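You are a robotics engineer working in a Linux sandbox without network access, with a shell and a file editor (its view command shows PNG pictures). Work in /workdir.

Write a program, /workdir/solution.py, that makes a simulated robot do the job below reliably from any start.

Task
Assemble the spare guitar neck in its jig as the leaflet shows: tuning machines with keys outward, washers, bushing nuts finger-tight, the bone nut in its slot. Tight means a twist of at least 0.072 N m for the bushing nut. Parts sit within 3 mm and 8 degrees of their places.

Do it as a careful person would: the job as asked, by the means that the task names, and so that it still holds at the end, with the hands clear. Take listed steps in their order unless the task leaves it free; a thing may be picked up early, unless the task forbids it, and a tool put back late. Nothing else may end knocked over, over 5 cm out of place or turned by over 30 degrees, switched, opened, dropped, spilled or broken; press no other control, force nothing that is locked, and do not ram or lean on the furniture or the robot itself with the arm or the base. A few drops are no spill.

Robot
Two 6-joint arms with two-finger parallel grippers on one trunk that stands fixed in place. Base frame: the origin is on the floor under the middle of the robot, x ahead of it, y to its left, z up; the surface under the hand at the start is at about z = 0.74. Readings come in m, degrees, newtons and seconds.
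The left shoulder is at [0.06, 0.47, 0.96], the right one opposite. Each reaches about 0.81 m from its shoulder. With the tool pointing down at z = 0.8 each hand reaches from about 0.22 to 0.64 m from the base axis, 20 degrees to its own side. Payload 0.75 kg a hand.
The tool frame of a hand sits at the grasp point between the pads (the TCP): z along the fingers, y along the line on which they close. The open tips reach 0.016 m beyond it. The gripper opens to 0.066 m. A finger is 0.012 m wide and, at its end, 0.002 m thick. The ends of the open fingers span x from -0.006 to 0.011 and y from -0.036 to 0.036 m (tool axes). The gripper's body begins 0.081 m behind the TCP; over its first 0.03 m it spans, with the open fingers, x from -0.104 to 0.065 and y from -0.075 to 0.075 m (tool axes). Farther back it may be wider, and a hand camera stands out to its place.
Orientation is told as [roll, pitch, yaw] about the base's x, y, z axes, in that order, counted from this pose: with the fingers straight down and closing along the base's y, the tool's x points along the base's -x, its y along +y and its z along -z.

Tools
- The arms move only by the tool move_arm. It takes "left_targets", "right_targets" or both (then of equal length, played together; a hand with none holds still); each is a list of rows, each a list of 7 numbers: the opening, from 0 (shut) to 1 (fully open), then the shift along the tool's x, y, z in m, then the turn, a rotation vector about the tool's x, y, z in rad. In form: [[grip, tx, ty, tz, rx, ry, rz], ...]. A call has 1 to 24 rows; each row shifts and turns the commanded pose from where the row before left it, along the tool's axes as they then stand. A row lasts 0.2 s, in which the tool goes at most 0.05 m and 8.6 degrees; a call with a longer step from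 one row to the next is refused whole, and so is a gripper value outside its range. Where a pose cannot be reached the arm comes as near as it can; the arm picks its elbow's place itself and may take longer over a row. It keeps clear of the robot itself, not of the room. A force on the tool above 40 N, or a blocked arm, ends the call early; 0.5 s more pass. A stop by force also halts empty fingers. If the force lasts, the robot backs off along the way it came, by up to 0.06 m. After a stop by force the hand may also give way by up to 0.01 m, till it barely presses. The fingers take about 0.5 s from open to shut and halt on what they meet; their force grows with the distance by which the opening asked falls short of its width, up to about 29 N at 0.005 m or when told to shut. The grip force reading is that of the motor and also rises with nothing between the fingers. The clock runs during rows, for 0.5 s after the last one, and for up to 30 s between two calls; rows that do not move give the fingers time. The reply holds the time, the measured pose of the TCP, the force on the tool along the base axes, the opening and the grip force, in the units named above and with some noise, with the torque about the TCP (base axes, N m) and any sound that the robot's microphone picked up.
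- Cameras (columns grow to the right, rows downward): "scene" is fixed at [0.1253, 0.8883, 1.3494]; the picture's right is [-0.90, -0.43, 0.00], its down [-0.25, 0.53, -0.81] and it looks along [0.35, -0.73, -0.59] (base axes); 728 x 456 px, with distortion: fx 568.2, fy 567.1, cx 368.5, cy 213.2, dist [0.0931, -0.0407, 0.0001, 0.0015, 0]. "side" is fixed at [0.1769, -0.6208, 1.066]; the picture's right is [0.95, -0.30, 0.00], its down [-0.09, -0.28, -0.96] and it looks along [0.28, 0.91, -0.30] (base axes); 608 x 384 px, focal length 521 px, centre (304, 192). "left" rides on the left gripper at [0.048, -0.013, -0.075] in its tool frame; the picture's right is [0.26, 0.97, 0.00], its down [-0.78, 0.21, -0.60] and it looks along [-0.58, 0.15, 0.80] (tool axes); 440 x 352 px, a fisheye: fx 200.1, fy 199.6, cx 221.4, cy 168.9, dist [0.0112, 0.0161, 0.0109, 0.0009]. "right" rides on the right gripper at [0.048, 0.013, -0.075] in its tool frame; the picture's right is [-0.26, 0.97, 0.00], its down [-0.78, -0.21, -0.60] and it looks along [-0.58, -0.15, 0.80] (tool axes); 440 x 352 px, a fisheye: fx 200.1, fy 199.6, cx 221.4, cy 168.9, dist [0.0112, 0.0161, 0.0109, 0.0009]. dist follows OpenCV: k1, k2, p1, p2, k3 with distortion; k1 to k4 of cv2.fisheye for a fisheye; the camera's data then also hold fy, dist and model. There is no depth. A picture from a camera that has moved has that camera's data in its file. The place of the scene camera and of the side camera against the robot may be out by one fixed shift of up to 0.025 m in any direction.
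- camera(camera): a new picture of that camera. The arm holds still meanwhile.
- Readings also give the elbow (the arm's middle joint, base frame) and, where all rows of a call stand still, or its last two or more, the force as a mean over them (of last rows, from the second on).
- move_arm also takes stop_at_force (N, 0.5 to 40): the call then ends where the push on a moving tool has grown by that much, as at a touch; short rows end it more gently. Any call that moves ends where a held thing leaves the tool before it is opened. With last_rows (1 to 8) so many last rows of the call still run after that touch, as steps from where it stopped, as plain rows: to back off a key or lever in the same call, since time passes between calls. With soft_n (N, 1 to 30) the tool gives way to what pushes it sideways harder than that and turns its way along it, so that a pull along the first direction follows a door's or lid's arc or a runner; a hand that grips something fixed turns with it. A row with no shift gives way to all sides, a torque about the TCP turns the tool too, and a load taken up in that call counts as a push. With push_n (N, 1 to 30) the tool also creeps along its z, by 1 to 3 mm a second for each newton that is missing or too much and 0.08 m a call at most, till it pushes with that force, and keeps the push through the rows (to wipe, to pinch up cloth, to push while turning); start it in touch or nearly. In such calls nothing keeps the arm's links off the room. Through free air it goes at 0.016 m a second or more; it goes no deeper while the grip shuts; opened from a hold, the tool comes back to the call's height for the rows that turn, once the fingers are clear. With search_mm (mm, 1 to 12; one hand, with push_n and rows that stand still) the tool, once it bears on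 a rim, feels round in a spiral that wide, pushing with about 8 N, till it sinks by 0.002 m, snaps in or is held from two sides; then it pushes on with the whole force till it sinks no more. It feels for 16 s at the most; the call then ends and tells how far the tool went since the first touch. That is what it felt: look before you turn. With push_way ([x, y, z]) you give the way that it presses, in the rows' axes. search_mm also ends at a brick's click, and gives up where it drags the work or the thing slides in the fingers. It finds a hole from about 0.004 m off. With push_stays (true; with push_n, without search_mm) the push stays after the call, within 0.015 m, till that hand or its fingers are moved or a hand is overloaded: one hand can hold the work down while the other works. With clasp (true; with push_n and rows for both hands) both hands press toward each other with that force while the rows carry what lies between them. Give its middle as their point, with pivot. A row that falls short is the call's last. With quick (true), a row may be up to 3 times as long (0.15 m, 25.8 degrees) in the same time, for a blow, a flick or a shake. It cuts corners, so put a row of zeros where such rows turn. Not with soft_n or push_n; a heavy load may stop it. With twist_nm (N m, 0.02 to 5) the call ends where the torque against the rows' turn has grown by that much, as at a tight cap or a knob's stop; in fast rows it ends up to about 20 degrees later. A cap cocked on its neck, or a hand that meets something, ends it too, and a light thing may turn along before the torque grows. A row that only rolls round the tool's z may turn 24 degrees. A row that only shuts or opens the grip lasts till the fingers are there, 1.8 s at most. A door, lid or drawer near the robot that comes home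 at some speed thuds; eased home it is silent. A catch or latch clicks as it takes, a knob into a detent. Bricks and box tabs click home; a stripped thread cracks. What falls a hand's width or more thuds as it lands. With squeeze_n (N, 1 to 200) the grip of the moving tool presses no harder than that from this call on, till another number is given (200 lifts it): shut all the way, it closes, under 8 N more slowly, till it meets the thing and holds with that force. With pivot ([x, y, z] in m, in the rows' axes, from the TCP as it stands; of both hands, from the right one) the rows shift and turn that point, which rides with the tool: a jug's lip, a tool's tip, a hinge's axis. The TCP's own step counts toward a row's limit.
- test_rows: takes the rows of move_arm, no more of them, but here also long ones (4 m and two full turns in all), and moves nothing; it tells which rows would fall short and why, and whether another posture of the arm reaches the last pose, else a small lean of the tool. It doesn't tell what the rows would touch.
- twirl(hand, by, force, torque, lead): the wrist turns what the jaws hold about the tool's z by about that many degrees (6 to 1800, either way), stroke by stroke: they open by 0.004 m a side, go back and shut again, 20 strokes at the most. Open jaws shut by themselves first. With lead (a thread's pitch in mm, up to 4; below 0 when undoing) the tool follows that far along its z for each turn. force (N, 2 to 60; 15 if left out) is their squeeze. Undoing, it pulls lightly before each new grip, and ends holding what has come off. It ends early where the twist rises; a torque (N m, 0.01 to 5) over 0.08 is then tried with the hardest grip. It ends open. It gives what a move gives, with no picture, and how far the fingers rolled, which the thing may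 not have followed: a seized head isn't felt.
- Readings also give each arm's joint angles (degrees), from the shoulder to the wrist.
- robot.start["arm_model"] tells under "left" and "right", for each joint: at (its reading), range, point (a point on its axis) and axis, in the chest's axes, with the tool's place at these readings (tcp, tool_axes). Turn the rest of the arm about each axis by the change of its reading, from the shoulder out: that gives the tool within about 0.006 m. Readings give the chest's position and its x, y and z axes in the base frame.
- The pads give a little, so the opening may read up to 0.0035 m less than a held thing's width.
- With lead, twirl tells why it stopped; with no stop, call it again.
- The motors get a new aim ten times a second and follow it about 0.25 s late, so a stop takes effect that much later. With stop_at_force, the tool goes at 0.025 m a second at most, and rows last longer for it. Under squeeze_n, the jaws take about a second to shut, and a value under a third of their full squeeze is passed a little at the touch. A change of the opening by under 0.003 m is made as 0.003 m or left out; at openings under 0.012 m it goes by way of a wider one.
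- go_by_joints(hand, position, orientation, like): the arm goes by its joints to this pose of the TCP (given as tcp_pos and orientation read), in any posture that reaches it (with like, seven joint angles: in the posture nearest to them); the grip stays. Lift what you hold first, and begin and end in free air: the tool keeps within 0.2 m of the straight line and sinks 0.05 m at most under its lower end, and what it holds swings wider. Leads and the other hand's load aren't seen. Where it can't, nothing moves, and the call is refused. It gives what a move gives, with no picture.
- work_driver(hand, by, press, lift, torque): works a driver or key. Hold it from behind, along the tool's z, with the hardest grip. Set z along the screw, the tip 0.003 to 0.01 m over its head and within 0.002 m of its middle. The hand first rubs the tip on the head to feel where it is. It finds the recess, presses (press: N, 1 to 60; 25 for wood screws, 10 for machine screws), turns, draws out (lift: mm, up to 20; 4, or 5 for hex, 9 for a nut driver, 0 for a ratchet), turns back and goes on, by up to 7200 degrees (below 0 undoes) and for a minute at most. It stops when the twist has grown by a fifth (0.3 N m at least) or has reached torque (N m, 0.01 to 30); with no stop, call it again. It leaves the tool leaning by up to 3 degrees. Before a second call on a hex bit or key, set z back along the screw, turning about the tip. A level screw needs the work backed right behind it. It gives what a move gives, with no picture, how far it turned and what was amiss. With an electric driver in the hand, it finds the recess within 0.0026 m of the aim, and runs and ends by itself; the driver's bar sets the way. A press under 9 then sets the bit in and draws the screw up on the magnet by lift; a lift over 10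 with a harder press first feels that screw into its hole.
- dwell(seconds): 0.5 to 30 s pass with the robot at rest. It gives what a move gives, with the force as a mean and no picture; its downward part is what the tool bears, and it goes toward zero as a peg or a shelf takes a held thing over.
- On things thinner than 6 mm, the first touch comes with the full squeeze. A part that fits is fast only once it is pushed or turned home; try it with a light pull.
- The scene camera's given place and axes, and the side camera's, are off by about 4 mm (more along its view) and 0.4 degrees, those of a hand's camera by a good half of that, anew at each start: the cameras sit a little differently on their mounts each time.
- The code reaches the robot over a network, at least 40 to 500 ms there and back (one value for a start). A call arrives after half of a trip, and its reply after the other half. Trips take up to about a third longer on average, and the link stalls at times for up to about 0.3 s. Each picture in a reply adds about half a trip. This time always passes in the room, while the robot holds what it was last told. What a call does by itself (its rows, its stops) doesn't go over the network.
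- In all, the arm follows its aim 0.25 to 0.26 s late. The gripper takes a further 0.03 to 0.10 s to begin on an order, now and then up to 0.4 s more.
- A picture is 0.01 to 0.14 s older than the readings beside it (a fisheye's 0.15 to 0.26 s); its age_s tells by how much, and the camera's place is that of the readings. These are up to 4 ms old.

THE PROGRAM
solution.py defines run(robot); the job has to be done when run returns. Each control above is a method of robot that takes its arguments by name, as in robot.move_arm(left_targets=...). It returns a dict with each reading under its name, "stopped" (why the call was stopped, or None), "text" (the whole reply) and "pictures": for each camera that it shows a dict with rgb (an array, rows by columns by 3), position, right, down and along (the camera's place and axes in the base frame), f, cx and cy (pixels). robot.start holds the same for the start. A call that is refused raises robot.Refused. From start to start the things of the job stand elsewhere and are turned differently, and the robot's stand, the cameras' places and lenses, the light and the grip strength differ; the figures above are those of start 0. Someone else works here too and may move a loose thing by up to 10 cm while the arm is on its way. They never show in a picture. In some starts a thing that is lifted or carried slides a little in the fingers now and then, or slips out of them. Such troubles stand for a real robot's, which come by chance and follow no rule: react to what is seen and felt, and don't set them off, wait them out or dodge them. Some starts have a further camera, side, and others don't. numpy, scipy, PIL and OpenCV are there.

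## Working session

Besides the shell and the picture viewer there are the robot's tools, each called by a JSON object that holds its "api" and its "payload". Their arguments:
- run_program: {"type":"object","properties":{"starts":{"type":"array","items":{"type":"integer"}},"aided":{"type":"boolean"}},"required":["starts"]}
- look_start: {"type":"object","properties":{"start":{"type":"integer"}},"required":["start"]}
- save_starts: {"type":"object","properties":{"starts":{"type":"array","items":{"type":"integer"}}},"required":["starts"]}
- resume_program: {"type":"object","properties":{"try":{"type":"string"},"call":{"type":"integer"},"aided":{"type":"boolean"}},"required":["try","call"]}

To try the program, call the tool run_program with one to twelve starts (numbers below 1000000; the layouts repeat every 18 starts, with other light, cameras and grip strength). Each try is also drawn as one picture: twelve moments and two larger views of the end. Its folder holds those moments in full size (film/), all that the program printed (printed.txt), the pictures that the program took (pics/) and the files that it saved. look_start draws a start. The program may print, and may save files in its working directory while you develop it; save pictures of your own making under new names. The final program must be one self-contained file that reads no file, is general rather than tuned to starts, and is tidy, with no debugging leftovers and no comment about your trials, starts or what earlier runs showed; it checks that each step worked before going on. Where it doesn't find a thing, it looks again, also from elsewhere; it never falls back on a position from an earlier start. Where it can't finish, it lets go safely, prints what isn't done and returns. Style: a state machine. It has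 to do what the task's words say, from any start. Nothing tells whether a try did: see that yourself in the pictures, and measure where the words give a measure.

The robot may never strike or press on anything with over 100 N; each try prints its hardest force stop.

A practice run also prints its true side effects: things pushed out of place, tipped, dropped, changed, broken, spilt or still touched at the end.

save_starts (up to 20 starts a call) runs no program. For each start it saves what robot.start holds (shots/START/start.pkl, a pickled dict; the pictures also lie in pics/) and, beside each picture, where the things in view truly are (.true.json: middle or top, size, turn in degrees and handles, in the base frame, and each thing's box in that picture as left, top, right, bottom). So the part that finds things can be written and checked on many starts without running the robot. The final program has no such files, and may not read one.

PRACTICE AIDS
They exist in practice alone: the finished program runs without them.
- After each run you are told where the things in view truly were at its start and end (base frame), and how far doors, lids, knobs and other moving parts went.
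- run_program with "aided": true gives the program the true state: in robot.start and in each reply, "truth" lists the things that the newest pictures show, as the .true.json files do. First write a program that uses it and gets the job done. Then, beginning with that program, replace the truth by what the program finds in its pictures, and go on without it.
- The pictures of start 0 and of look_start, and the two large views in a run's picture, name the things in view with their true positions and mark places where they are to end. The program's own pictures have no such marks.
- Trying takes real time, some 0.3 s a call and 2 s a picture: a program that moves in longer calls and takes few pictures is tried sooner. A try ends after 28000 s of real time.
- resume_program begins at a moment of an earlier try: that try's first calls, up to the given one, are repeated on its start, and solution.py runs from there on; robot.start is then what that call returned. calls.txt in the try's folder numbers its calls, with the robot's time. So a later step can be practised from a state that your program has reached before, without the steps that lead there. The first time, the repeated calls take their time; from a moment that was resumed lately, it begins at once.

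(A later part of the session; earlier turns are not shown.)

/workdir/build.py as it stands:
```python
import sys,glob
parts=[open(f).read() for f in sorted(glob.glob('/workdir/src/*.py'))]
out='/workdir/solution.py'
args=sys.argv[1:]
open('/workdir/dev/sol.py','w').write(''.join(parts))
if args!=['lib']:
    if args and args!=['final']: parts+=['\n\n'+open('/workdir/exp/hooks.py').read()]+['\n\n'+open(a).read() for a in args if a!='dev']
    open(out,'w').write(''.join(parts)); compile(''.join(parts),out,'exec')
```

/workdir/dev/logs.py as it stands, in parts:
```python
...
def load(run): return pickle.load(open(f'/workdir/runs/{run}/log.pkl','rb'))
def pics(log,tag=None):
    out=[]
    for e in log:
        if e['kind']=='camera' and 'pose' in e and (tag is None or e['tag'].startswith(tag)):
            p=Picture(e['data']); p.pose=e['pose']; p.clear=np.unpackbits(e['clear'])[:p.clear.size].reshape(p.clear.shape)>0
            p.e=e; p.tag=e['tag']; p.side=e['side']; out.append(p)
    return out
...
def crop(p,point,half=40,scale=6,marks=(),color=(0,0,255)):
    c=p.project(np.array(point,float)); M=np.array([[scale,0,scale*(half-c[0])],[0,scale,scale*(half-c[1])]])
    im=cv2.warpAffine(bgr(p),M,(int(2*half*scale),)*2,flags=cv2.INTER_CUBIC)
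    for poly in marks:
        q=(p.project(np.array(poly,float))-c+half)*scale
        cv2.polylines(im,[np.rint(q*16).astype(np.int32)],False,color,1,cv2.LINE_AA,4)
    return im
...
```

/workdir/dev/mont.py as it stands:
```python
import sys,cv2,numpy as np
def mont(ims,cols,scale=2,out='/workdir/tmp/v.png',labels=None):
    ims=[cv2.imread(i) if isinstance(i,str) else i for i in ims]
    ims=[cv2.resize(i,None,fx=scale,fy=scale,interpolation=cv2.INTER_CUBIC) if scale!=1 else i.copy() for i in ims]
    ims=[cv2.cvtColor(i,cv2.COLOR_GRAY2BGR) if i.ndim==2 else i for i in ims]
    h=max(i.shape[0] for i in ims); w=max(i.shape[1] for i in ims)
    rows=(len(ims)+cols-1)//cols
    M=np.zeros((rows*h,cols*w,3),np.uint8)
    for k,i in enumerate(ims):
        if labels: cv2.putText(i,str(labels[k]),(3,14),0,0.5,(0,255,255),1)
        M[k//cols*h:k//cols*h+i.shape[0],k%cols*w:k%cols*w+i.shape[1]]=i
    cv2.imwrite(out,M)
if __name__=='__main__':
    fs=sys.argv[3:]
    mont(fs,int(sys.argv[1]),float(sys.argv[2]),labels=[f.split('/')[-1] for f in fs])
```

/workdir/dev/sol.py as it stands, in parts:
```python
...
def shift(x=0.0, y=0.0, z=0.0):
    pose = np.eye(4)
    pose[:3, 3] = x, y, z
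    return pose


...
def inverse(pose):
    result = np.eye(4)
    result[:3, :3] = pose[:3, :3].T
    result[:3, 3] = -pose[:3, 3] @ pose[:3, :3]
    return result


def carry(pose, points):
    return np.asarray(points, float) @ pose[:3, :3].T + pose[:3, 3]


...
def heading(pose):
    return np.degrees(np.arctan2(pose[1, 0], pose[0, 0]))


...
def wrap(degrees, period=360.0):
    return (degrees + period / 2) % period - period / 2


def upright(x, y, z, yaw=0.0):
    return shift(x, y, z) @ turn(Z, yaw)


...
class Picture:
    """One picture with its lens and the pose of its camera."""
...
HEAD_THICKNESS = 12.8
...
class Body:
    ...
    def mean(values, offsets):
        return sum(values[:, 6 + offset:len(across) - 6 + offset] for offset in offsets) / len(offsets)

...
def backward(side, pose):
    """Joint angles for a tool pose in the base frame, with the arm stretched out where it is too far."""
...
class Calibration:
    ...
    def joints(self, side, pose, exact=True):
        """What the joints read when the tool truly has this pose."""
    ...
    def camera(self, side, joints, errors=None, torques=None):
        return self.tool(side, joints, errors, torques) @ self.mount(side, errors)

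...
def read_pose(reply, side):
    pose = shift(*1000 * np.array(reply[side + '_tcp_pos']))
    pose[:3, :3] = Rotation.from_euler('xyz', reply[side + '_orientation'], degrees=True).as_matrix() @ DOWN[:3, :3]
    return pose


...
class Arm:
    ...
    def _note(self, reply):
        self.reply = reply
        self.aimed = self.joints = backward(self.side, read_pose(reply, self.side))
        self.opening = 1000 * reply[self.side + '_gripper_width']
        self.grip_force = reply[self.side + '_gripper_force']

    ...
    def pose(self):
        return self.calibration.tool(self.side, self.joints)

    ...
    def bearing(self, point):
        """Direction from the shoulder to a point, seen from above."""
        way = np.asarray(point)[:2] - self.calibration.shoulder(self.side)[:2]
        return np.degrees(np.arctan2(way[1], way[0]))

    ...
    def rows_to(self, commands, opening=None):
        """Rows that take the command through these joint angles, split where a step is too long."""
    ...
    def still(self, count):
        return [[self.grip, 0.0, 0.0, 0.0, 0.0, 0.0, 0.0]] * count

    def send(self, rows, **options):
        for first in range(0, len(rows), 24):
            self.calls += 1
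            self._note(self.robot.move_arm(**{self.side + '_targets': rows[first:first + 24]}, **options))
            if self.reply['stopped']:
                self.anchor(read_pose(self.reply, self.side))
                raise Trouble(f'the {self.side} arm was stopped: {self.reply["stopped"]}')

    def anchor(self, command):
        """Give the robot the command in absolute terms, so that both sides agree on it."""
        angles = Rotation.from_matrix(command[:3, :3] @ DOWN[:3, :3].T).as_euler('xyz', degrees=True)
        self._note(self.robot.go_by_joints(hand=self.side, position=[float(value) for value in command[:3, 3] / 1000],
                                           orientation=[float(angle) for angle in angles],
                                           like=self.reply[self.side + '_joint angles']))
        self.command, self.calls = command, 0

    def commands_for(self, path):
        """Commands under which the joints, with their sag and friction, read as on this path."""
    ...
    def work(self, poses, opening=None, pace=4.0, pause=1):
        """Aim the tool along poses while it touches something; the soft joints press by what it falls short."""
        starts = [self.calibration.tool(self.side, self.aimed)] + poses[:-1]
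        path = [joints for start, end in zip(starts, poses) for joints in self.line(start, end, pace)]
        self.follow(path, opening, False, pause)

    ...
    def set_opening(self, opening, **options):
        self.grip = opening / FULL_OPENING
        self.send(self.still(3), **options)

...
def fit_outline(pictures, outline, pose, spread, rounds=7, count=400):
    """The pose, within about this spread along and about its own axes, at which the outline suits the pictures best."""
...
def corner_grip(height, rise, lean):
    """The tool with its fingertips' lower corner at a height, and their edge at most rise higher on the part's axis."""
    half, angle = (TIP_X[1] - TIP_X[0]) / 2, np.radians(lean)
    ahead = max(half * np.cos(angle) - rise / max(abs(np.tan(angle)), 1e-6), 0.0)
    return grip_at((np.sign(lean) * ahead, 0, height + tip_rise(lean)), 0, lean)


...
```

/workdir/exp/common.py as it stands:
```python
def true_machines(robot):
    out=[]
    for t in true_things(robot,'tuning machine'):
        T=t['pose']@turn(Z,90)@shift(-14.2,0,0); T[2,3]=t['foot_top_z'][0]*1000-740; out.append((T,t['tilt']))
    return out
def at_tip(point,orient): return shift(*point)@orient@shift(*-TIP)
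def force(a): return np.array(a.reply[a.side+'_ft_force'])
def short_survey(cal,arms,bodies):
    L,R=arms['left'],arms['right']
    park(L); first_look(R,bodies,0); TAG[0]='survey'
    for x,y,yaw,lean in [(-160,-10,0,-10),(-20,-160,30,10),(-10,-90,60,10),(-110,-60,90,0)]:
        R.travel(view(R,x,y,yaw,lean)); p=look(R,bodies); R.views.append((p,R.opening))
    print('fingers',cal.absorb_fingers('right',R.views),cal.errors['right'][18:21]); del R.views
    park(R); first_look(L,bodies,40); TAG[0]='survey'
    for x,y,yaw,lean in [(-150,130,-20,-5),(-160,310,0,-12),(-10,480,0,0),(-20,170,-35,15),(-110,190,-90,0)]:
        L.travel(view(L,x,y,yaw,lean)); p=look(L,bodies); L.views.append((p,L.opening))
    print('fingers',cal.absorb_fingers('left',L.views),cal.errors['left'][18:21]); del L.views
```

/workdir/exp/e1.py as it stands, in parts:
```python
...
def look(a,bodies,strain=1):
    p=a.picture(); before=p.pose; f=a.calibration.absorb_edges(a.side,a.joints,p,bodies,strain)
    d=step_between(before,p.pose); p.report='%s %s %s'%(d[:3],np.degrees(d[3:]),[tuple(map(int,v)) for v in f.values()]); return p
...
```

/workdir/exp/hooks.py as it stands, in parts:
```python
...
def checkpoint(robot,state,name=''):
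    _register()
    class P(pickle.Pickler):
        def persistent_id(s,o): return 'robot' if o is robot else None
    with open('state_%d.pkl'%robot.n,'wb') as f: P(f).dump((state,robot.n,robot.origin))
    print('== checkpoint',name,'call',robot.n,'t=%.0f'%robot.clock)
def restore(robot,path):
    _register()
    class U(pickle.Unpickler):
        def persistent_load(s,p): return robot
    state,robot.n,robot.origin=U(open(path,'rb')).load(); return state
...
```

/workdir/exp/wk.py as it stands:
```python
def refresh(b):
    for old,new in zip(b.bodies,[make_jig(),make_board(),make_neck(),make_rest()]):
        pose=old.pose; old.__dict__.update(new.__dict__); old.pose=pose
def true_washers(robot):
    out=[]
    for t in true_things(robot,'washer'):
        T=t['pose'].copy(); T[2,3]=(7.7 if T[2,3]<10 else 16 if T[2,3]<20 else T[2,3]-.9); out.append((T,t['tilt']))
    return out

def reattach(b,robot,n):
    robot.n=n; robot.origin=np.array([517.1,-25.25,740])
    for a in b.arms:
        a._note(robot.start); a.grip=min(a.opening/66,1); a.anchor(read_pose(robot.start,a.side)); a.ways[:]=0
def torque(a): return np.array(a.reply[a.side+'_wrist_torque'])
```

```bash
cd /workdir; cat > tmp/a.py <<'EOF'
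import sys; sys.path.insert(0,'/workdir/dev')
from logs import *
log=load('030_start0')
side=[e for e in log if e['kind']=='camera' and e['args']['camera']=='side']
ims=[]
o=np.array([517.1,-25.25,740])
for e in side:
    p=Picture(e['data']); ims.append(crop(p,o+[-23,-40,50],25,6))
for p in pics(log)[-6:]:
    ims.append(crop(p,[-23,-40,50],50,3))
mont(ims,6,1)
EOF
python3 tmp/a.py
```

```text
(no output)
```

View /workdir/tmp/v.png

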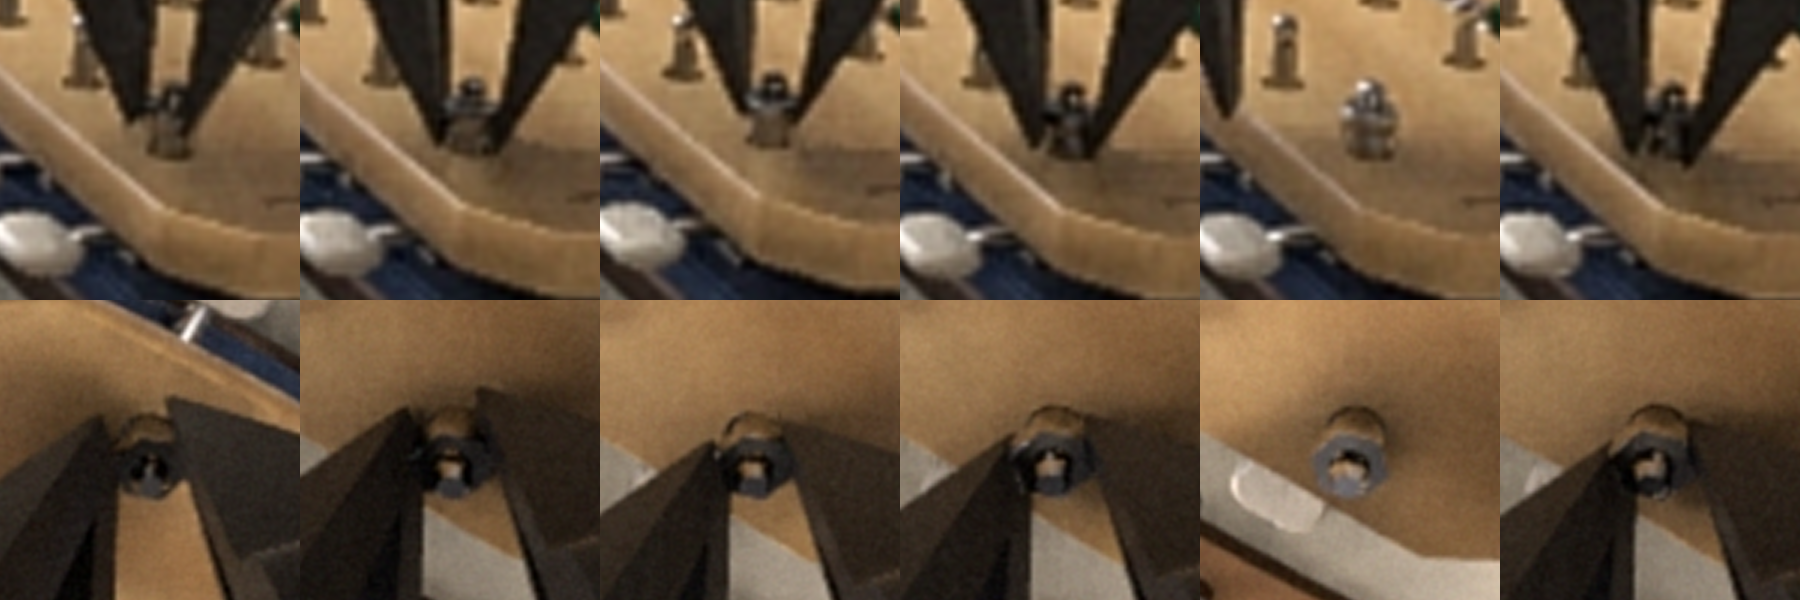

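```bash
cd /workdir; cat > exp/u4.py <<'EOF'
def experiment(robot):
    b,nut,held=restore(robot,'/workdir/runs/028_start0/state_363.pkl'); cal=b.calibration
    post=(23,-40); arm=b.right; TAG[0]='nut'
    centre=arm.bearing(post)
    def seat(z,yaw): return upright(*carry(b.neck.pose,(*post,HEAD_THICKNESS+z)),centre+yaw)
    g=corner_grip(0,2.5,20)
    def say():
        T=inverse(seat(0,0))@arm.pose@inverse(g); txt=arm.reply['text']
        return '%s %.1f w%.1f f%.0f tz%.2f %s'%(np.round(T[:3,3],1),heading(T),arm.opening,arm.grip_force,torque(arm)[2],txt[txt.find('sound'):][:80] if 'sound' in txt else '')
    arm.work([seat(-3,30)@inverse(held)],pace=2)
    arm.work([seat(-4,a)@inverse(held) for a in range(25,-31,-5)],pace=30,pause=2); print(say())
    arm.work([seat(0,-30)@inverse(held)],pace=2); arm.set_opening(18)
    h=4.2
    arm.work([seat(h,-30)@g],pace=2)
    for i in range(40):
        arm.work([seat(h,a)@g for a in np.linspace(-30,30,9)[1:]],pace=40,pause=1); s0=say()
        if i%4==0:
            p=b.look(arm); pose,score=fit_outline([p],nut.OUTLINE,seat(-3,30),(.3,.3,2,0,0,15)); T=inverse(seat(0,30))@pose; print('    seen',T[:3,3],round(heading(T),1),round(score,2)); robot.camera(camera='side')
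        arm.grip=0.; arm.send(arm.still(1),squeeze_n=8); s1=say()
        arm.work([seat(h,a)@g for a in np.linspace(30,-30,9)[1:]],pace=40,pause=1); print(i,s1,'|',say())
        arm.grip=18/66; arm.send(arm.still(1))
        if i%10==9: checkpoint(robot,(b,nut,held),'turned')
EOF
python3 build.py exp/e1.py exp/common.py exp/wk.py exp/u4.py
```

```text
(no output)
```

{"api": "resume_program", "payload": {"try": "028_start0", "call": 363, "aided": true}}

```text
start 0: the program ran to its end; ended at 1040 s after 167 calls; force stops 0; side effects: nk tuner1 is still touched; nk bush3 is still touched; picture: runs/031_start0/film.png
truly, at the start (base frame, m): guitar neck middle [0.633, 0.215, 0.775], turned -90.0 degrees; tuning machine middle [0.39, 0.483, 0.76], turned 97.0 degrees; washer middle [0.383, 0.117, 0.749], turned -96.0 degrees; tuning machine middle [0.358, 0.346, 0.76], turned -98.0 degrees; washer middle [0.375, 0.076, 0.749], turned -71.0 degrees; tuning machine middle [0.436, 0.217, 0.76], turned 27.0 degrees; washer middle [0.403, 0.043, 0.757], turned -90.0 degrees; tuning machine middle [0.403, 0.398, 0.76], turned -80.0 degrees; washer middle [0.403, 0.007, 0.757], turned -90.0 degrees; tuning machine middle [0.433, 0.559, 0.76], turned -110.0 degrees; washer middle [0.363, -0.029, 0.749], turned -91.0 degrees; tuning machine middle [0.347, 0.27, 0.76], turned -62.0 degrees; washer middle [0.403, -0.065, 0.757], turned -90.0 degrees; bone nut middle [0.383, -0.103, 0.76], turned -90.0 degrees; bushing nut middle [0.364, 0.44, 0.746], turned 124.0 degrees; bushing nut middle [0.604, 0.255, 0.746], turned -33.0 degrees
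truly, at the end (base frame, m): guitar neck middle [0.518, 0.215, 0.783], turned -90.0 degrees; tuning machine middle [0.48, -0.065, 0.78], turned 89.0 degrees; washer middle [0.544, 0.014, 0.792], turned -107.0 degrees; tuning machine middle [0.554, -0.065, 0.78], turned -91.0 degrees; washer middle [0.375, 0.076, 0.749], turned -71.0 degrees; tuning machine middle [0.554, 0.015, 0.78], turned -90.0 degrees; washer middle [0.539, -0.024, 0.786], turned -150.0 degrees; tuning machine middle [0.48, 0.015, 0.78], turned 90.0 degrees; washer middle [0.54, -0.065, 0.786], turned 94.0 degrees; tuning machine middle [0.48, -0.025, 0.78], turned 89.0 degrees; washer middle [0.363, -0.029, 0.749], turned -91.0 degrees; tuning machine middle [0.554, -0.025, 0.78], turned -90.0 degrees; washer middle [0.403, -0.065, 0.757], turned -90.0 degrees; bone nut middle [0.383, -0.103, 0.76], turned -90.0 degrees; bushing nut middle [0.364, 0.44, 0.746], turned 124.0 degrees; bushing nut middle [0.604, 0.255, 0.746], turned -33.0 degrees
f8 tz0.08 
11 [ 0.9 -0.1  2.9] 30.4 w10.8 f9 tz-0.05  | [ 0.3 -0.9  2.7] -30.0 w10.8 f8 tz0.07 
    seen [ 0.3  -0.02 -2.19] 1.1 0.55
12 [0.5 0.  2.9] 30.3 w10.5 f13 tz-0.08  | [ 0.4 -0.8  2.4] -29.8 w10.5 f14 tz0.11 
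13 [ 1.  -0.1  2.7] 30.5 w10.8 f10 tz-0.01  | [ 0.4 -0.9  2.5] -29.8 w10.8 f10 tz0.06 
14 [1.1 0.4 3. ] 30.5 w10.8 f10 tz-0.05  | [ 0.6 -0.8  2.6] -29.8 w10.8 f10 tz0.10 
15 [1.7 0.4 2.7] 30.5 w10.8 f9 tz0.14  | [ 0.7 -1.   2.7] -30.0 w10.8 f9 tz0.09 
    seen [-0.28 -0.11 -2.22] 0.1 0.44
16 [1.5 0.2 3.3] 30.4 w10.8 f9 tz0.01  | [ 0.5 -0.9  2.6] -29.8 w10.8 f9 tz0.11 
17 [1.3 0.6 3.6] 30.5 w10.8 f10 tz-0.06  | [ 0.9 -1.2  3.1] -29.7 w10.8 f10 tz0.08 
18 [1.2 0.  3.5] 30.2 w10.8 f8 tz-0.09  | [ 0.2 -0.6  3. ] -30.0 w10.8 f9 tz0.00 
19 [-0.1 -0.2  2.9] 30.7 w10.8 f9 tz-0.05  | [-0.3 -0.4  2.5] -29.9 w10.8 f9 tz-0.01 
== checkpoint turned call 458 t=904
    seen [ 0.09  0.09 -3.12] -0.8 0.51
20 [ 0.7 -0.3  3. ] 30.4 w10.8 f8 tz-0.04  | [ 0.2 -0.9  2.7] -29.6 w10.8 f8 tz0.09 
21 [ 0.3 -0.   3.2] 30.3 w10.8 f9 tz-0.06  | [-0.1 -0.8  2.6] -29.5 w10.8 f8 tz0.07 
22 [-0.2 -0.5  3.4] 30.5 w10.8 f10 tz-0.06  | [-0.5 -0.2  2.9] -29.5 w10.8 f10 tz0.09 
23 [ 0.6 -0.6  3.4] 30.3 w10.8 f9 tz-0.05  | [-0.4 -0.5  2.6] -29.6 w10.8 f8 tz0.08 
    seen [-0.06 -0.1  -3.34] 1.1 0.53
24 [ 0.2 -0.2  3. ] 30.6 w10.8 f7 tz-0.05  | [-0.8 -0.3  2.5] -29.5 w10.8 f7 tz0.10 
25 [ 0.1 -0.3  3.2] 30.7 w10.8 f9 tz-0.02  | [-0.9 -0.2  2.7] -29.8 w10.8 f10 tz0.09 
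26 [-0.7 -0.4  3.3] 30.4 w10.8 f8 tz-0.06  | [-1.2  0.1  2.9] -29.7 w10.8 f7 tz0.08 
27 [-0.7 -1.   2.9] 30.4 w10.8 f6 tz-0.02  | [-1.4  0.2  2.7] -29.6 w10.8 f7 tz0.09 
    seen [-0.19  0.14 -4.05] 2.1 0.47
28 [-0.2 -0.9  3.8] 30.6 w10.8 f9 tz-0.01  | [-1.1  0.   3.2] -29.8 w10.8 f8 tz0.04 
29 [-0.9 -0.8  4.3] 30.5 w10.8 f9 tz-0.03  | [-0.9 -0.2  3.6] -29.8 w10.8 f10 tz0.06 
== checkpoint turned call 504 t=989
30 [-0.9 -0.5  3.6] 30.3 w10.8 f9 tz-0.06  | [-1.2 -0.1  3.1] -29.8 w10.8 f9 tz0.09 
31 [-1.7 -1.2  4.1] 30.3 w10.8 f10 tz-0.03  | [-1.8  0.4  3.8] -29.6 w10.8 f9 tz0.13 
    seen [ 0.05  0.29 -5.09] -3.1 0.48
32 [-1.8 -1.4  4.8] 30.5 w10.8 f9 tz-0.04  | [-1.6  0.5  4.4] -29.6 w10.8 f9 tz0.09 
33 [-1.6 -1.3  4. ] 30.5 w10.8 f9 tz-0.03  | [-1.9  0.6  3.3] -29.7 w10.8 f10 tz0.09 
34 [-1.7 -0.9  3.7] 30.4 w10.8 f9 tz-0.04  | [-1.5  0.1  2.9] -29.4 w10.8 f9 tz0.13 
CRASH Trouble('the right arm was stopped: None') [('run', 1451), ('experiment', 1573), ('work', 895), ('follow', 864), ('_send2', 1436), ('send', 839)]
```

```bash
cd /workdir; head -22 runs/031_start0/printed.txt; cat > tmp/a.py <<'EOF'
import sys; sys.path.insert(0,'/workdir/dev')
from logs import *
log=load('031_start0')
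side=[e for e in log if e['kind']=='camera' and e['args']['camera']=='side']
ims=[]
o=np.array([517.1,-25.25,740])
for e in side[::2]:
    p=Picture(e['data']); ims.append(crop(p,o+[23,-40,50],25,6))
for p in pics(log)[::2]:
    ims.append(crop(p,[23,-40,50],37.5,4))
mont(ims,5,1)
for e in log[-4:]: print(e['kind'],e.get('text'),e['reply'].get('stopped'))
EOF
python3 tmp/a.py
```

```text
[ 2.3 -1.3  6.9] -27.1 w10.5 f29 tz0.10 
    seen [ 0.03  0.1  -0.81] 3.5 0.69
0 [0.5 0.1 3.2] 30.1 w10.5 f13 tz-0.08  | [ 0.3 -0.9  2.8] -30.0 w10.5 f12 tz0.12 
1 [ 0.5 -0.4  3. ] 30.0 w10.8 f7 tz-0.09  | [ 0.1 -0.4  2.4] -30.1 w10.8 f7 tz0.11 
2 [1.  0.3 2.9] 30.3 w10.8 f7 tz-0.02  | [ 0.5 -0.8  2.5] -30.2 w10.8 f6 tz0.07 
3 [1.  0.7 3. ] 30.3 w10.8 f8 tz-0.10  | [ 1.1 -1.3  2.6] -30.1 w10.8 f8 tz0.07 
    seen [-0.17  0.01 -1.07] -1.2 0.71
4 [1.1 0.  2.9] 30.3 w10.8 f8 tz0.01  | [ 0.5 -0.8  2.6] -29.8 w10.8 f8 tz0.05 
5 [1.6 0.1 2.9] 30.3 w10.8 f14 tz-0.05  | [ 1.1 -1.4  2.5] -30.2 w10.8 f14 tz0.05 
6 [1.3 0.2 2.8] 30.5 w10.5 f14 tz0.03  | [ 0.9 -1.3  2.4] -29.8 w10.5 f14 tz0.11 
7 [1.  0.1 2.9] 30.3 w10.5 f14 tz-0.06  | [ 0.7 -0.9  2.5] -29.9 w10.5 f14 tz0.11 
    seen [-0.02 -0.26 -1.74] 0.0 0.82
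8 [1.7 0.4 3.4] 30.5 w10.8 f8 tz-0.05  | [ 0.9 -1.1  2.8] -29.8 w10.8 f9 tz0.10 
9 [ 1.3 -0.1  3.1] 30.5 w10.8 f6 tz0.09  | [ 0.3 -0.7  2.8] -30.1 w10.8 f5 tz0.10 
== checkpoint turned call 414 t=820
10 [ 1.  -0.1  2.9] 30.3 w10.8 f8 tz-0.01  | [ 0.4 -1.   2.6] -30.2 w10.8 f8 tz0.08 
11 [ 0.9 -0.1  2.9] 30.4 w10.8 f9 tz-0.05  | [ 0.3 -0.9  2.7] -30.0 w10.8 f8 tz0.07 
    seen [ 0.3  -0.02 -2.19] 1.1 0.55
12 [0.5 0.  2.9] 30.3 w10.5 f13 tz-0.08  | [ 0.4 -0.8  2.4] -29.8 w10.5 f14 tz0.11 
13 [ 1.  -0.1  2.7] 30.5 w10.8 f10 tz-0.01  | [ 0.4 -0.9  2.5] -29.8 w10.8 f10 tz0.06 
14 [1.1 0.4 3. ] 30.5 w10.8 f10 tz-0.05  | [ 0.6 -0.8  2.6] -29.8 w10.8 f10 tz0.10 
15 [1.7 0.4 2.7] 30.5 w10.8 f9 tz0.14  | [ 0.7 -1.   2.7] -30.0 w10.8 f9 tz0.09 
move_arm None None
move_arm None None
move_arm clock: 1039.1
left_tcp_pos: [0.2868, 0.3923, 0.9264]
left_orientation: [-0.1, 0.6, -17.5]
left_ft_force: [0.7, -0.3, 0.1]
left_wrist_torque: [0.02, 0.0, 0.0]
left_gripper_width: 0.0235
left_gripper_force: 0.1
left_joint angles: [18.8, -15.8, 0.0, 133.4, 0.2, 63.0, 1.2]
left_elbow: [0.037, 0.478, 1.2649]
right_tcp_pos: [0.5365, -0.0661, 0.8074]
right_orientation: [-0.1, -20.7, 6.8]
right_ft_force: [6.2, 6.8, 1.2]
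right_wrist_torque: [-0.09, 0.18, 0.01]
right_gripper_width: 0.0051
right_gripper_force: 9.1
right_joint angles: [44.2, 55.3, 0.0, 51.7, -14.8, 57.3, 43.8]
right_elbow: [0.261, -0.2741, 1.082]
right joints allow a turn about the tool's z of: [130.0, -220.0]
chest position: [-0.0002, 0.0002, 0.96]
chest axes: [[1.0, 0.0, 0.0001], [0.0, 1.0, 0.0], [-0.0001, 0.0, 1.0]]
stopped in row 9 (right hand): the held thing left the tool; the commanded pose is now the measured one stopped in row 9 (right hand): the held thing left the tool; the commanded pose is now the measured one
go_by_joints None None
```

View /workdir/tmp/v.png

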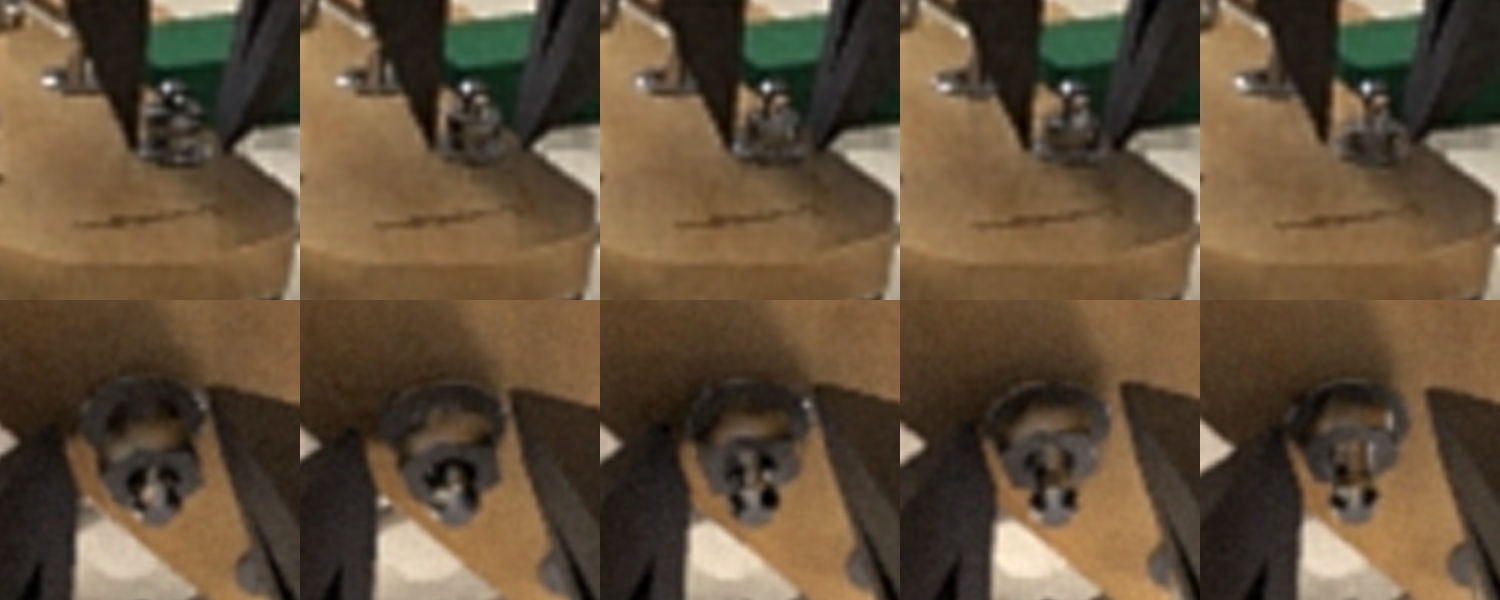

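```bash
cd /workdir
cat > tmp/a.py <<'EOF'
import sys; sys.path.insert(0,'/workdir/dev')
from logs import *
log=load('031_start0')
k=0
for e in log:
    if e['kind']=='move_arm' and 'command' in e and len(e['args']['right_targets'])>7:
        k+=1
        if k%8 in(0,1): print(e['n'],np.degrees(e['joints']-backward('right',e['command'])),e['ways'],np.degrees(e['joints'])[2], round(e['clock'],1))
print([(e['n'],round(e['clock'],1)) for e in log[20:32]])
EOF
python3 tmp/a.py
cat > exp/u5.py <<'EOF'
def experiment(robot):
    b,nut,held=restore(robot,'/workdir/runs/031_start0/state_504.pkl'); cal=b.calibration
    post=(23,-40); arm=b.right; TAG[0]='nut'
    centre=arm.bearing(post)
    def seat(z,yaw): return upright(*carry(b.neck.pose,(*post,HEAD_THICKNESS+z)),centre+yaw)
    g=corner_grip(0,1.2,20)
    def say():
        T=inverse(seat(0,0))@arm.pose@inverse(g); txt=arm.reply['text']
        return '%s %.1f w%.1f f%.0f tz%.2f %s'%(np.round(T[:3,3],1),heading(T),arm.opening,arm.grip_force,torque(arm)[2],txt[txt.find('sound'):][:80] if 'sound' in txt else '')
    h=4.0
    arm.anchor(arm.command)
    for i in range(30,39):
        arm.work([seat(h,a)@g for a in np.linspace(-30,30,9)[1:]],pace=40,pause=1); s0=say()
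        if i>=34:
            p=b.look(arm); pose,score=fit_outline([p],nut.OUTLINE,seat(-5,30),(.3,.3,1,0,0,15)); T=inverse(seat(0,30))@pose; print('    seen',T[:3,3],round(heading(T),1),round(score,2))
        arm.grip=0.; arm.send(arm.still(1),squeeze_n=8 if i<33 else 200); print(i,s0,'|',say())
        if i==33: checkpoint(robot,(b,nut,held),'gripped')
        if i<33: arm.work([seat(h,a)@g for a in np.linspace(30,-30,9)[1:]],pace=40,pause=1); print('  ',say())
        else:
            for a in range(20,-31,-10):
                arm.work([seat(h,a+5)@g,seat(h,a)@g],pace=40,pause=3); print('  ',a,say(),round(np.degrees(arm.joints[5]-backward('right',arm.command)[5]),2))
        arm.grip=18/66; arm.send(arm.still(1))
    robot.camera(camera='side')
EOF
python3 build.py exp/e1.py exp/common.py exp/wk.py exp/u5.py
```

```text
365 [-0.29  0.42  0.3   0.47  0.87 -0.82] [ 1.  1. -1. -1.  1.  1.] 50.19946275893191 728.0
381 [-0.27  0.75  0.96 -0.06 -0.12 -0.08] [ 1.  1. -1. -1.  1.  1.] 50.47009110898676 758.0
383 [ 0.35  0.75  0.94 -0.53 -0.19  0.41] [-1.  1. -1.  1.  1. -1.] 50.43042150224106 761.8
399 [-0.32  0.87  0.75  0.   -0.08 -0.55] [ 1.  1. -1. -1.  1.  1.] 50.317812348151676 792.1
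401 [ 0.21  0.94  0.41 -0.18  0.26  0.16] [-1.  1. -1.  1.  1. -1.] 50.06682293205841 796.2
417 [-0.28  0.71  1.01 -0.06 -0.14 -0.08] [ 1.  1. -1. -1.  1.  1.] 50.629153918776474 826.9
419 [ 0.29  0.72  0.92 -0.63 -0.05  0.26] [-1.  1. -1.  1.  1. -1.] 50.695848972940304 830.8
435 [-0.3   0.83  0.75  0.08  0.04 -0.58] [ 1.  1. -1. -1.  1.  1.] 50.36327397156829 860.4
437 [ 0.42  0.77  0.85 -0.58  0.01  0.06] [-1.  1. -1.  1.  1. -1.] 50.593595471020585 864.3
453 [-0.17  0.58  1.26 -0.36 -0.3  -0.07] [ 1.  1. -1. -1.  1.  1.] 50.883629596572085 894.4
455 [ 0.34  0.67  0.96 -0.61  0.1  -0.  ] [-1.  1. -1.  1.  1. -1.] 50.747132929982634 898.4
471 [-0.22  0.42  1.53 -0.05 -0.4  -0.73] [ 1.  1. -1. -1.  1.  1.] 51.152315689066995 928.1
473 [ 0.3   0.36  1.53 -0.6  -0.3   0.2 ] [-1.  1. -1.  1.  1. -1.] 51.27858206818706 932.0
489 [-0.16  0.16  2.08 -0.2  -0.73 -0.25] [ 1.  1. -1. -1.  1.  1.] 51.72564273083861 962.4
491 [ 0.39  0.36  1.36 -0.79 -0.22  0.24] [-1.  1. -1.  1.  1. -1.] 51.16720146834907 966.3
507 [-0.04  0.2   2.01 -0.66 -0.61  0.1 ] [ 1.  1. -1. -1.  1.  1.] 51.66250388352116 996.3
509 [ 0.43 -0.23  2.55 -0.76 -0.96  0.16] [-1.  1. -1.  1.  1. -1.] 52.349928952810494 1000.3
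525 [-0.08  0.13  2.17 -0.46 -0.72 -0.39] [ 1.  1. -1. -1.  1.  1.] 51.80466636472847 1030.2
527 [ 0.53 -0.32  2.7  -0.73 -1.12 -0.05] [-1.  1. -1.  1.  1. -1.] 52.432788364765294 1034.2
[(383, 761.8), (384, 763.4), (385, 766.1), (386, 767.3), (387, 770.0), (388, 770.0), (389, 770.0), (390, 772.9), (391, 775.6), (392, 776.9), (393, 779.6), (394, 781.2)]
```

{"api": "resume_program", "payload": {"try": "031_start0", "call": 504, "aided": true}}

```text
start 0: the program ran to its end; ended at 1117 s after 73 calls; force stops 0; side effects: none; picture: runs/032_start0/film.png
truly, at the start (base frame, m): guitar neck middle [0.633, 0.215, 0.775], turned -90.0 degrees; tuning machine middle [0.39, 0.483, 0.76], turned 97.0 degrees; washer middle [0.383, 0.117, 0.749], turned -96.0 degrees; tuning machine middle [0.358, 0.346, 0.76], turned -98.0 degrees; washer middle [0.375, 0.076, 0.749], turned -71.0 degrees; tuning machine middle [0.436, 0.217, 0.76], turned 27.0 degrees; washer middle [0.403, 0.043, 0.757], turned -90.0 degrees; tuning machine middle [0.403, 0.398, 0.76], turned -80.0 degrees; washer middle [0.403, 0.007, 0.757], turned -90.0 degrees; tuning machine middle [0.433, 0.559, 0.76], turned -110.0 degrees; washer middle [0.363, -0.029, 0.749], turned -91.0 degrees; tuning machine middle [0.347, 0.27, 0.76], turned -62.0 degrees; washer middle [0.403, -0.065, 0.757], turned -90.0 degrees; bone nut middle [0.383, -0.103, 0.76], turned -90.0 degrees; bushing nut middle [0.364, 0.44, 0.746], turned 124.0 degrees; bushing nut middle [0.604, 0.255, 0.746], turned -33.0 degrees
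truly, at the end (base frame, m): guitar neck middle [0.518, 0.215, 0.783], turned -90.0 degrees; tuning machine middle [0.48, -0.065, 0.78], turned 89.0 degrees; washer middle [0.544, 0.014, 0.792], turned -108.0 degrees; tuning machine middle [0.554, -0.065, 0.781], turned -91.0 degrees; washer middle [0.375, 0.076, 0.749], turned -71.0 degrees; tuning machine middle [0.554, 0.015, 0.78], turned -90.0 degrees; washer middle [0.541, -0.024, 0.786], turned -150.0 degrees; tuning machine middle [0.48, 0.015, 0.78], turned 90.0 degrees; washer middle [0.54, -0.065, 0.786], turned 88.0 degrees; tuning machine middle [0.48, -0.025, 0.78], turned 89.0 degrees; washer middle [0.363, -0.029, 0.749], turned -91.0 degrees; tuning machine middle [0.554, -0.025, 0.78], turned -90.0 degrees; washer middle [0.403, -0.065, 0.757], turned -90.0 degrees; bone nut middle [0.383, -0.103, 0.76], turned -90.0 degrees; bushing nut middle [0.364, 0.44, 0.746], turned 124.0 degrees; bushing nut middle [0.604, 0.255, 0.746], turned -33.0 degrees
019
   20 [-0.4 -0.6  2.7] 20.0 w10.3 f29 tz0.07  -0.32
   10 [-0.5 -0.4  2.6] 9.9 w10.3 f29 tz0.06  -0.29
   0 [-0.6 -0.4  2.6] 0.1 w10.3 f29 tz0.07  -0.43
   -10 [-0.6 -0.5  2.4] -9.8 w10.3 f29 tz0.06  -0.69
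   -20 [-0.5 -0.5  2.3] -20.1 w10.3 f29 tz0.10  -0.14
   -30 [-0.7 -0.4  2.4] -30.0 w10.3 f30 tz0.08  -0.48
    seen [-0.35 -0.01 -5.05] 1.0 0.46
34 [-0.5 -0.7  2.6] 29.9 w18.1 f0 tz-0.07  | [-0.5 -0.7  3.1] 29.9 w10.3 f29 tz-0.05 
   20 [-0.9 -0.2  3. ] 20.0 w10.3 f29 tz0.05  -0.35
   10 [-0.9 -0.2  2.8] 9.9 w10.3 f29 tz0.06  -0.14
   0 [-0.9 -0.1  2.7] 0.1 w10.3 f29 tz0.09  -0.43
   -10 [-0.6 -0.2  2.6] -9.9 w10.3 f29 tz0.07  -0.54
   -20 [-0.6 -0.2  2.6] -19.9 w10.3 f29 tz0.08  -0.6
   -30 [-0.6 -0.1  2.6] -29.9 w10.3 f29 tz0.11  -0.57
    seen [ 0.27 -0.07 -5.52] 0.7 0.57
35 [-0.  -0.5  3.5] 29.9 w18.1 f0 tz-0.06  | [1.  0.3 3.6] 30.2 w10.5 f28 tz-0.09 
   20 [0.9 0.3 3.4] 20.0 w10.5 f30 tz0.07  -0.28
   10 [0.8 0.1 3.5] 10.0 w10.5 f29 tz0.13  -0.27
   0 [ 0.8 -0.2  3.4] 0.2 w10.5 f29 tz0.10  -0.55
   -10 [ 0.6 -0.7  3.3] -9.9 w10.5 f29 tz0.11  -0.51
   -20 [ 0.4 -0.8  3.3] -19.8 w10.5 f29 tz0.12  -0.63
   -30 [ 0.3 -1.1  3.2] -30.0 w10.5 f29 tz0.16  -0.14
    seen [-0.46 -0.04 -5.32] 2.0 0.57
36 [-0.2 -1.1  2.6] 30.1 w18.6 f0 tz-0.07  | [ 0.5 -0.1  3.2] 30.3 w10.3 f29 tz-0.04 
   20 [ 0.2 -0.1  3.1] 20.3 w10.3 f28 tz0.20  -0.52
   10 [-0.7 -0.2  2.8] 10.1 w10.8 f29 tz0.13  -0.43
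   0 [-0.8 -0.3  2.8] 0.3 w11.1 f29 tz0.10  -0.58
   -10 [-0.9 -0.2  2.7] -10.0 w11.1 f29 tz0.09  -0.4
   -20 [-0.4 -0.4  2.7] -19.9 w10.8 f29 tz0.11  -0.56
   -30 [-0.5 -0.2  2.7] -30.0 w10.5 f29 tz0.03  -0.41
    seen [-0.31 -0.03 -4.96] 4.1 0.49
37 [-0.5 -0.8  2.1] 30.0 w18.4 f0 tz-0.06  | [-0.4  0.   3. ] 30.1 w10.3 f28 tz-0.11 
   20 [-0.9 -0.1  2.9] 20.2 w10.0 f29 tz0.16  -0.74
   10 [-0.4  0.1  2.8] 10.3 w10.8 f29 tz0.15  -0.65
   0 [-0.5  0.   2.7] 0.4 w11.1 f29 tz0.12  -0.7
   -10 [-0.6 -0.   2.7] -9.9 w11.1 f29 tz0.07  -0.45
   -20 [-0.7  0.   2.7] -20.2 w10.8 f29 tz0.05  -0.28
   -30 [-0.2 -0.5  2.9] -30.2 w10.3 f29 tz0.00  -0.07
    seen [-0.04  0.05 -4.81] 2.8 0.43
38 [ 0.6 -1.2  3.3] 30.0 w18.4 f0 tz-0.04  | [ 0.  -0.2  3.2] 30.1 w10.3 f29 tz-0.06 
   20 [-0.  -0.2  3.1] 20.3 w10.3 f29 tz0.12  -0.83
   10 [-0.7 -0.4  3.1] 10.2 w10.5 f29 tz0.13  -0.51
   0 [-0.8 -0.1  3. ] 0.2 w11.1 f29 tz0.12  -0.57
   -10 [-0.2 -0.2  2.8] -9.8 w11.1 f29 tz0.12  -0.68
   -20 [ 0.1 -0.2  2.9] -19.9 w10.8 f29 tz0.11  -0.8
   -30 [ 0.6 -0.8  2.7] -30.4 w10.5 f29 tz-0.08  0.01
```

```bash
cd /workdir; ls runs/032_start0; tail -2 runs/032_start0/calls.txt | cut -c1-200; cat > exp/u6.py <<'EOF'
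def experiment(robot):
    import glob
    b,nut,held=restore(robot,glob.glob('/workdir/runs/032_start0/state_*.pkl')[0]); cal=b.calibration
    arm=b.right; arm._note(robot.start); arm.grip=18/66; arm.anchor(read_pose(robot.start,'right')); arm.ways[:]=0
    post=(23,-40); TAG[0]='nut'
    centre=arm.bearing(post)
    def seat(z,yaw): return upright(*carry(b.neck.pose,(*post,HEAD_THICKNESS+z)),centre+yaw)
    def where(g):
        T=inverse(seat(0,0))@arm.pose@inverse(g); return '%s'%np.round(T[:3,3],1)
    def tz(n=3):
        v=[torque(arm)[2]]
        for _ in range(n-1): arm.send(arm.still(1)); v.append(torque(arm)[2])
        return v
    for k,(ahead,h,lean,shut) in enumerate([(0,4,20,False),(0,4,20,True),(0,2.8,20,True),(2,3.5,20,True),(0,3.5,28,True),(0,5.5,20,True)]):
        g=shift(ahead)@corner_grip(0,1.2,lean)
        arm.anchor(arm.command)
        arm.work([seat(h,a)@g for a in np.linspace(-30,30,9)],pace=40,pause=1)
        if shut: arm.grip=0.; arm.send(arm.still(1))
        out=[]; ws=[]; w0=where(g)
        for a in range(27,5,-3):
            arm.work([seat(h,a)@g],pace=40,pause=1); v=tz(3 if k==0 else 2); out.append(np.mean(v)); ws.append(arm.opening)
            if k==0 and a>20: print(v)
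        print((ahead,h,lean),w0,where(g),np.array(out),np.round(ws,1))
        arm.grip=18/66; arm.send(arm.still(1))
        arm.work([seat(h,a)@g for a in (0,-7,-15,-22,-30)],pace=40,pause=1)
    g=corner_grip(0,1.2,20); h=3.6
    for tw in (.06,.08,.1,.13,.16):
        arm.anchor(arm.command)
        arm.work([seat(h,a)@g for a in np.linspace(-30,30,9)],pace=40,pause=1)
        arm.grip=0.; arm.send(arm.still(1))
        rows=arm.rows_to(arm.commands_for([cal.joints('right',seat(h,a)@g) for a in np.arange(28,-13,-2.)]))
        r=robot.move_arm(right_targets=rows,twist_nm=tw); arm._note(r)
        print(tw,round(wrap(heading(inverse(seat(0,0))@arm.pose@inverse(g))),1),torque(arm)[2],arm.opening,r['stopped'])
        arm.anchor(read_pose(r,'right')); arm.ways[:]=0
        arm.grip=18/66; arm.send(arm.still(1))
        arm.work([seat(h,-30)@g],pace=20,pause=1)
EOF
python3 build.py exp/e1.py exp/common.py exp/wk.py exp/u6.py
```

```text
calls.txt
film
film.png
log.pkl
pics
printed.txt
solution.py
state_519.pkl
576 1116.7 s move_arm
577 1117.0 s camera
```

{"api": "resume_program", "payload": {"try": "032_start0", "call": 577, "aided": true}}

```text
start 0: the program ran to its end; ended at 1370 s after 169 calls; force stops 0; side effects: none; picture: runs/033_start0/film.png
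truly, at the start (base frame, m): guitar neck middle [0.633, 0.215, 0.775], turned -90.0 degrees; tuning machine middle [0.39, 0.483, 0.76], turned 97.0 degrees; washer middle [0.383, 0.117, 0.749], turned -96.0 degrees; tuning machine middle [0.358, 0.346, 0.76], turned -98.0 degrees; washer middle [0.375, 0.076, 0.749], turned -71.0 degrees; tuning machine middle [0.436, 0.217, 0.76], turned 27.0 degrees; washer middle [0.403, 0.043, 0.757], turned -90.0 degrees; tuning machine middle [0.403, 0.398, 0.76], turned -80.0 degrees; washer middle [0.403, 0.007, 0.757], turned -90.0 degrees; tuning machine middle [0.433, 0.559, 0.76], turned -110.0 degrees; washer middle [0.363, -0.029, 0.749], turned -91.0 degrees; tuning machine middle [0.347, 0.27, 0.76], turned -62.0 degrees; washer middle [0.403, -0.065, 0.757], turned -90.0 degrees; bone nut middle [0.383, -0.103, 0.76], turned -90.0 degrees; bushing nut middle [0.364, 0.44, 0.746], turned 124.0 degrees; bushing nut middle [0.604, 0.255, 0.746], turned -33.0 degrees
truly, at the end (base frame, m): guitar neck middle [0.518, 0.215, 0.783], turned -90.0 degrees; tuning machine middle [0.48, -0.065, 0.78], turned 89.0 degrees; washer middle [0.553, 0.011, 0.786], turned -119.0 degrees; tuning machine middle [0.554, -0.065, 0.781], turned -91.0 degrees; washer middle [0.375, 0.076, 0.749], turned -71.0 degrees; tuning machine middle [0.554, 0.015, 0.78], turned -90.0 degrees; washer middle [0.541, -0.025, 0.786], turned -151.0 degrees; tuning machine middle [0.48, 0.015, 0.78], turned 89.0 degrees; washer middle [0.54, -0.065, 0.786], turned 85.0 degrees; tuning machine middle [0.48, -0.025, 0.78], turned 89.0 degrees; washer middle [0.363, -0.029, 0.749], turned -91.0 degrees; tuning machine middle [0.554, -0.025, 0.78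], turned -90.0 degrees; washer middle [0.403, -0.065, 0.757], turned -90.0 degrees; bone nut middle [0.383, -0.103, 0.76], turned -90.0 degrees; bushing nut middle [0.364, 0.44, 0.746], turned 124.0 degrees; bushing nut middle [0.604, 0.255, 0.746], turned -33.0 degrees
[np.float64(0.08), np.float64(0.08), np.float64(0.06)]
[np.float64(0.05), np.float64(0.11), np.float64(0.03)]
[np.float64(0.07), np.float64(0.05), np.float64(0.06)]
(0, 4, 20) [-0.5  0.6  2.5] [-1.1  0.5  1.7] [0.07 0.06 0.06 0.06 0.07 0.06 0.08 0.05] [18.4 18.4 18.4 18.4 18.4 18.4 18.4 18.4]
(0, 4, 20) [0.6 0.  3. ] [-0.6 -0.3  2.7] [0.06 0.11 0.15 0.15 0.17 0.16 0.16 0.15] [10.3 10.3 10.3 10.3 10.3 10.5 10.5 10.8]
(0, 2.8, 20) [ 0.1 -0.4  3. ] [-0.3 -0.6  2.7] [0.03 0.08 0.12 0.15 0.15 0.18 0.18 0.17] [10.  10.3 10.3 10.3 10.3 10.3 10.5 10.5]
(2, 3.5, 20) [ 0.1 -0.1  3. ] [ 0.2 -0.3  2.7] [0.04 0.04 0.08 0.15 0.12 0.17 0.15 0.14] [10.3 10.3 10.3 10.3 10.3 10.  10.3 10.5]
(0, 3.5, 28) [-0.1 -0.2  2.8] [-0.6 -0.3  2.5] [0.06 0.   0.07 0.09 0.15 0.12 0.13 0.15] [10.5 10.3 10.3 10.3 10.3 10.3 10.3 10.3]
(0, 5.5, 20) [-1.1 -1.   4.6] [-0.1  0.1  5.5] [-0.03 -0.02  0.04  0.1   0.18  0.18  0.18  0.15] [10.5 10.  10.3 10.  10.3 10.  10.3 10.3]
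0.06 11.0 -0.03 10.3 stopped in row 11 (right hand): the torque grew by the amount asked; the commanded pose is now the measured one
0.08 12.7 -0.06 10.3 stopped in row 10 (right hand): the torque grew by the amount asked; the commanded pose is now the measured one
0.1 11.1 -0.04 10.3 stopped in row 11 (right hand): the torque grew by the amount asked; the commanded pose is now the measured one
0.13 8.2 -0.01 10.0 stopped in row 12 (right hand): the torque grew by the amount asked; the commanded pose is now the measured one
0.16 6.8 0.0 10.0 stopped in row 13 (right hand): the torque grew by the amount asked; the commanded pose is now the measured one
```

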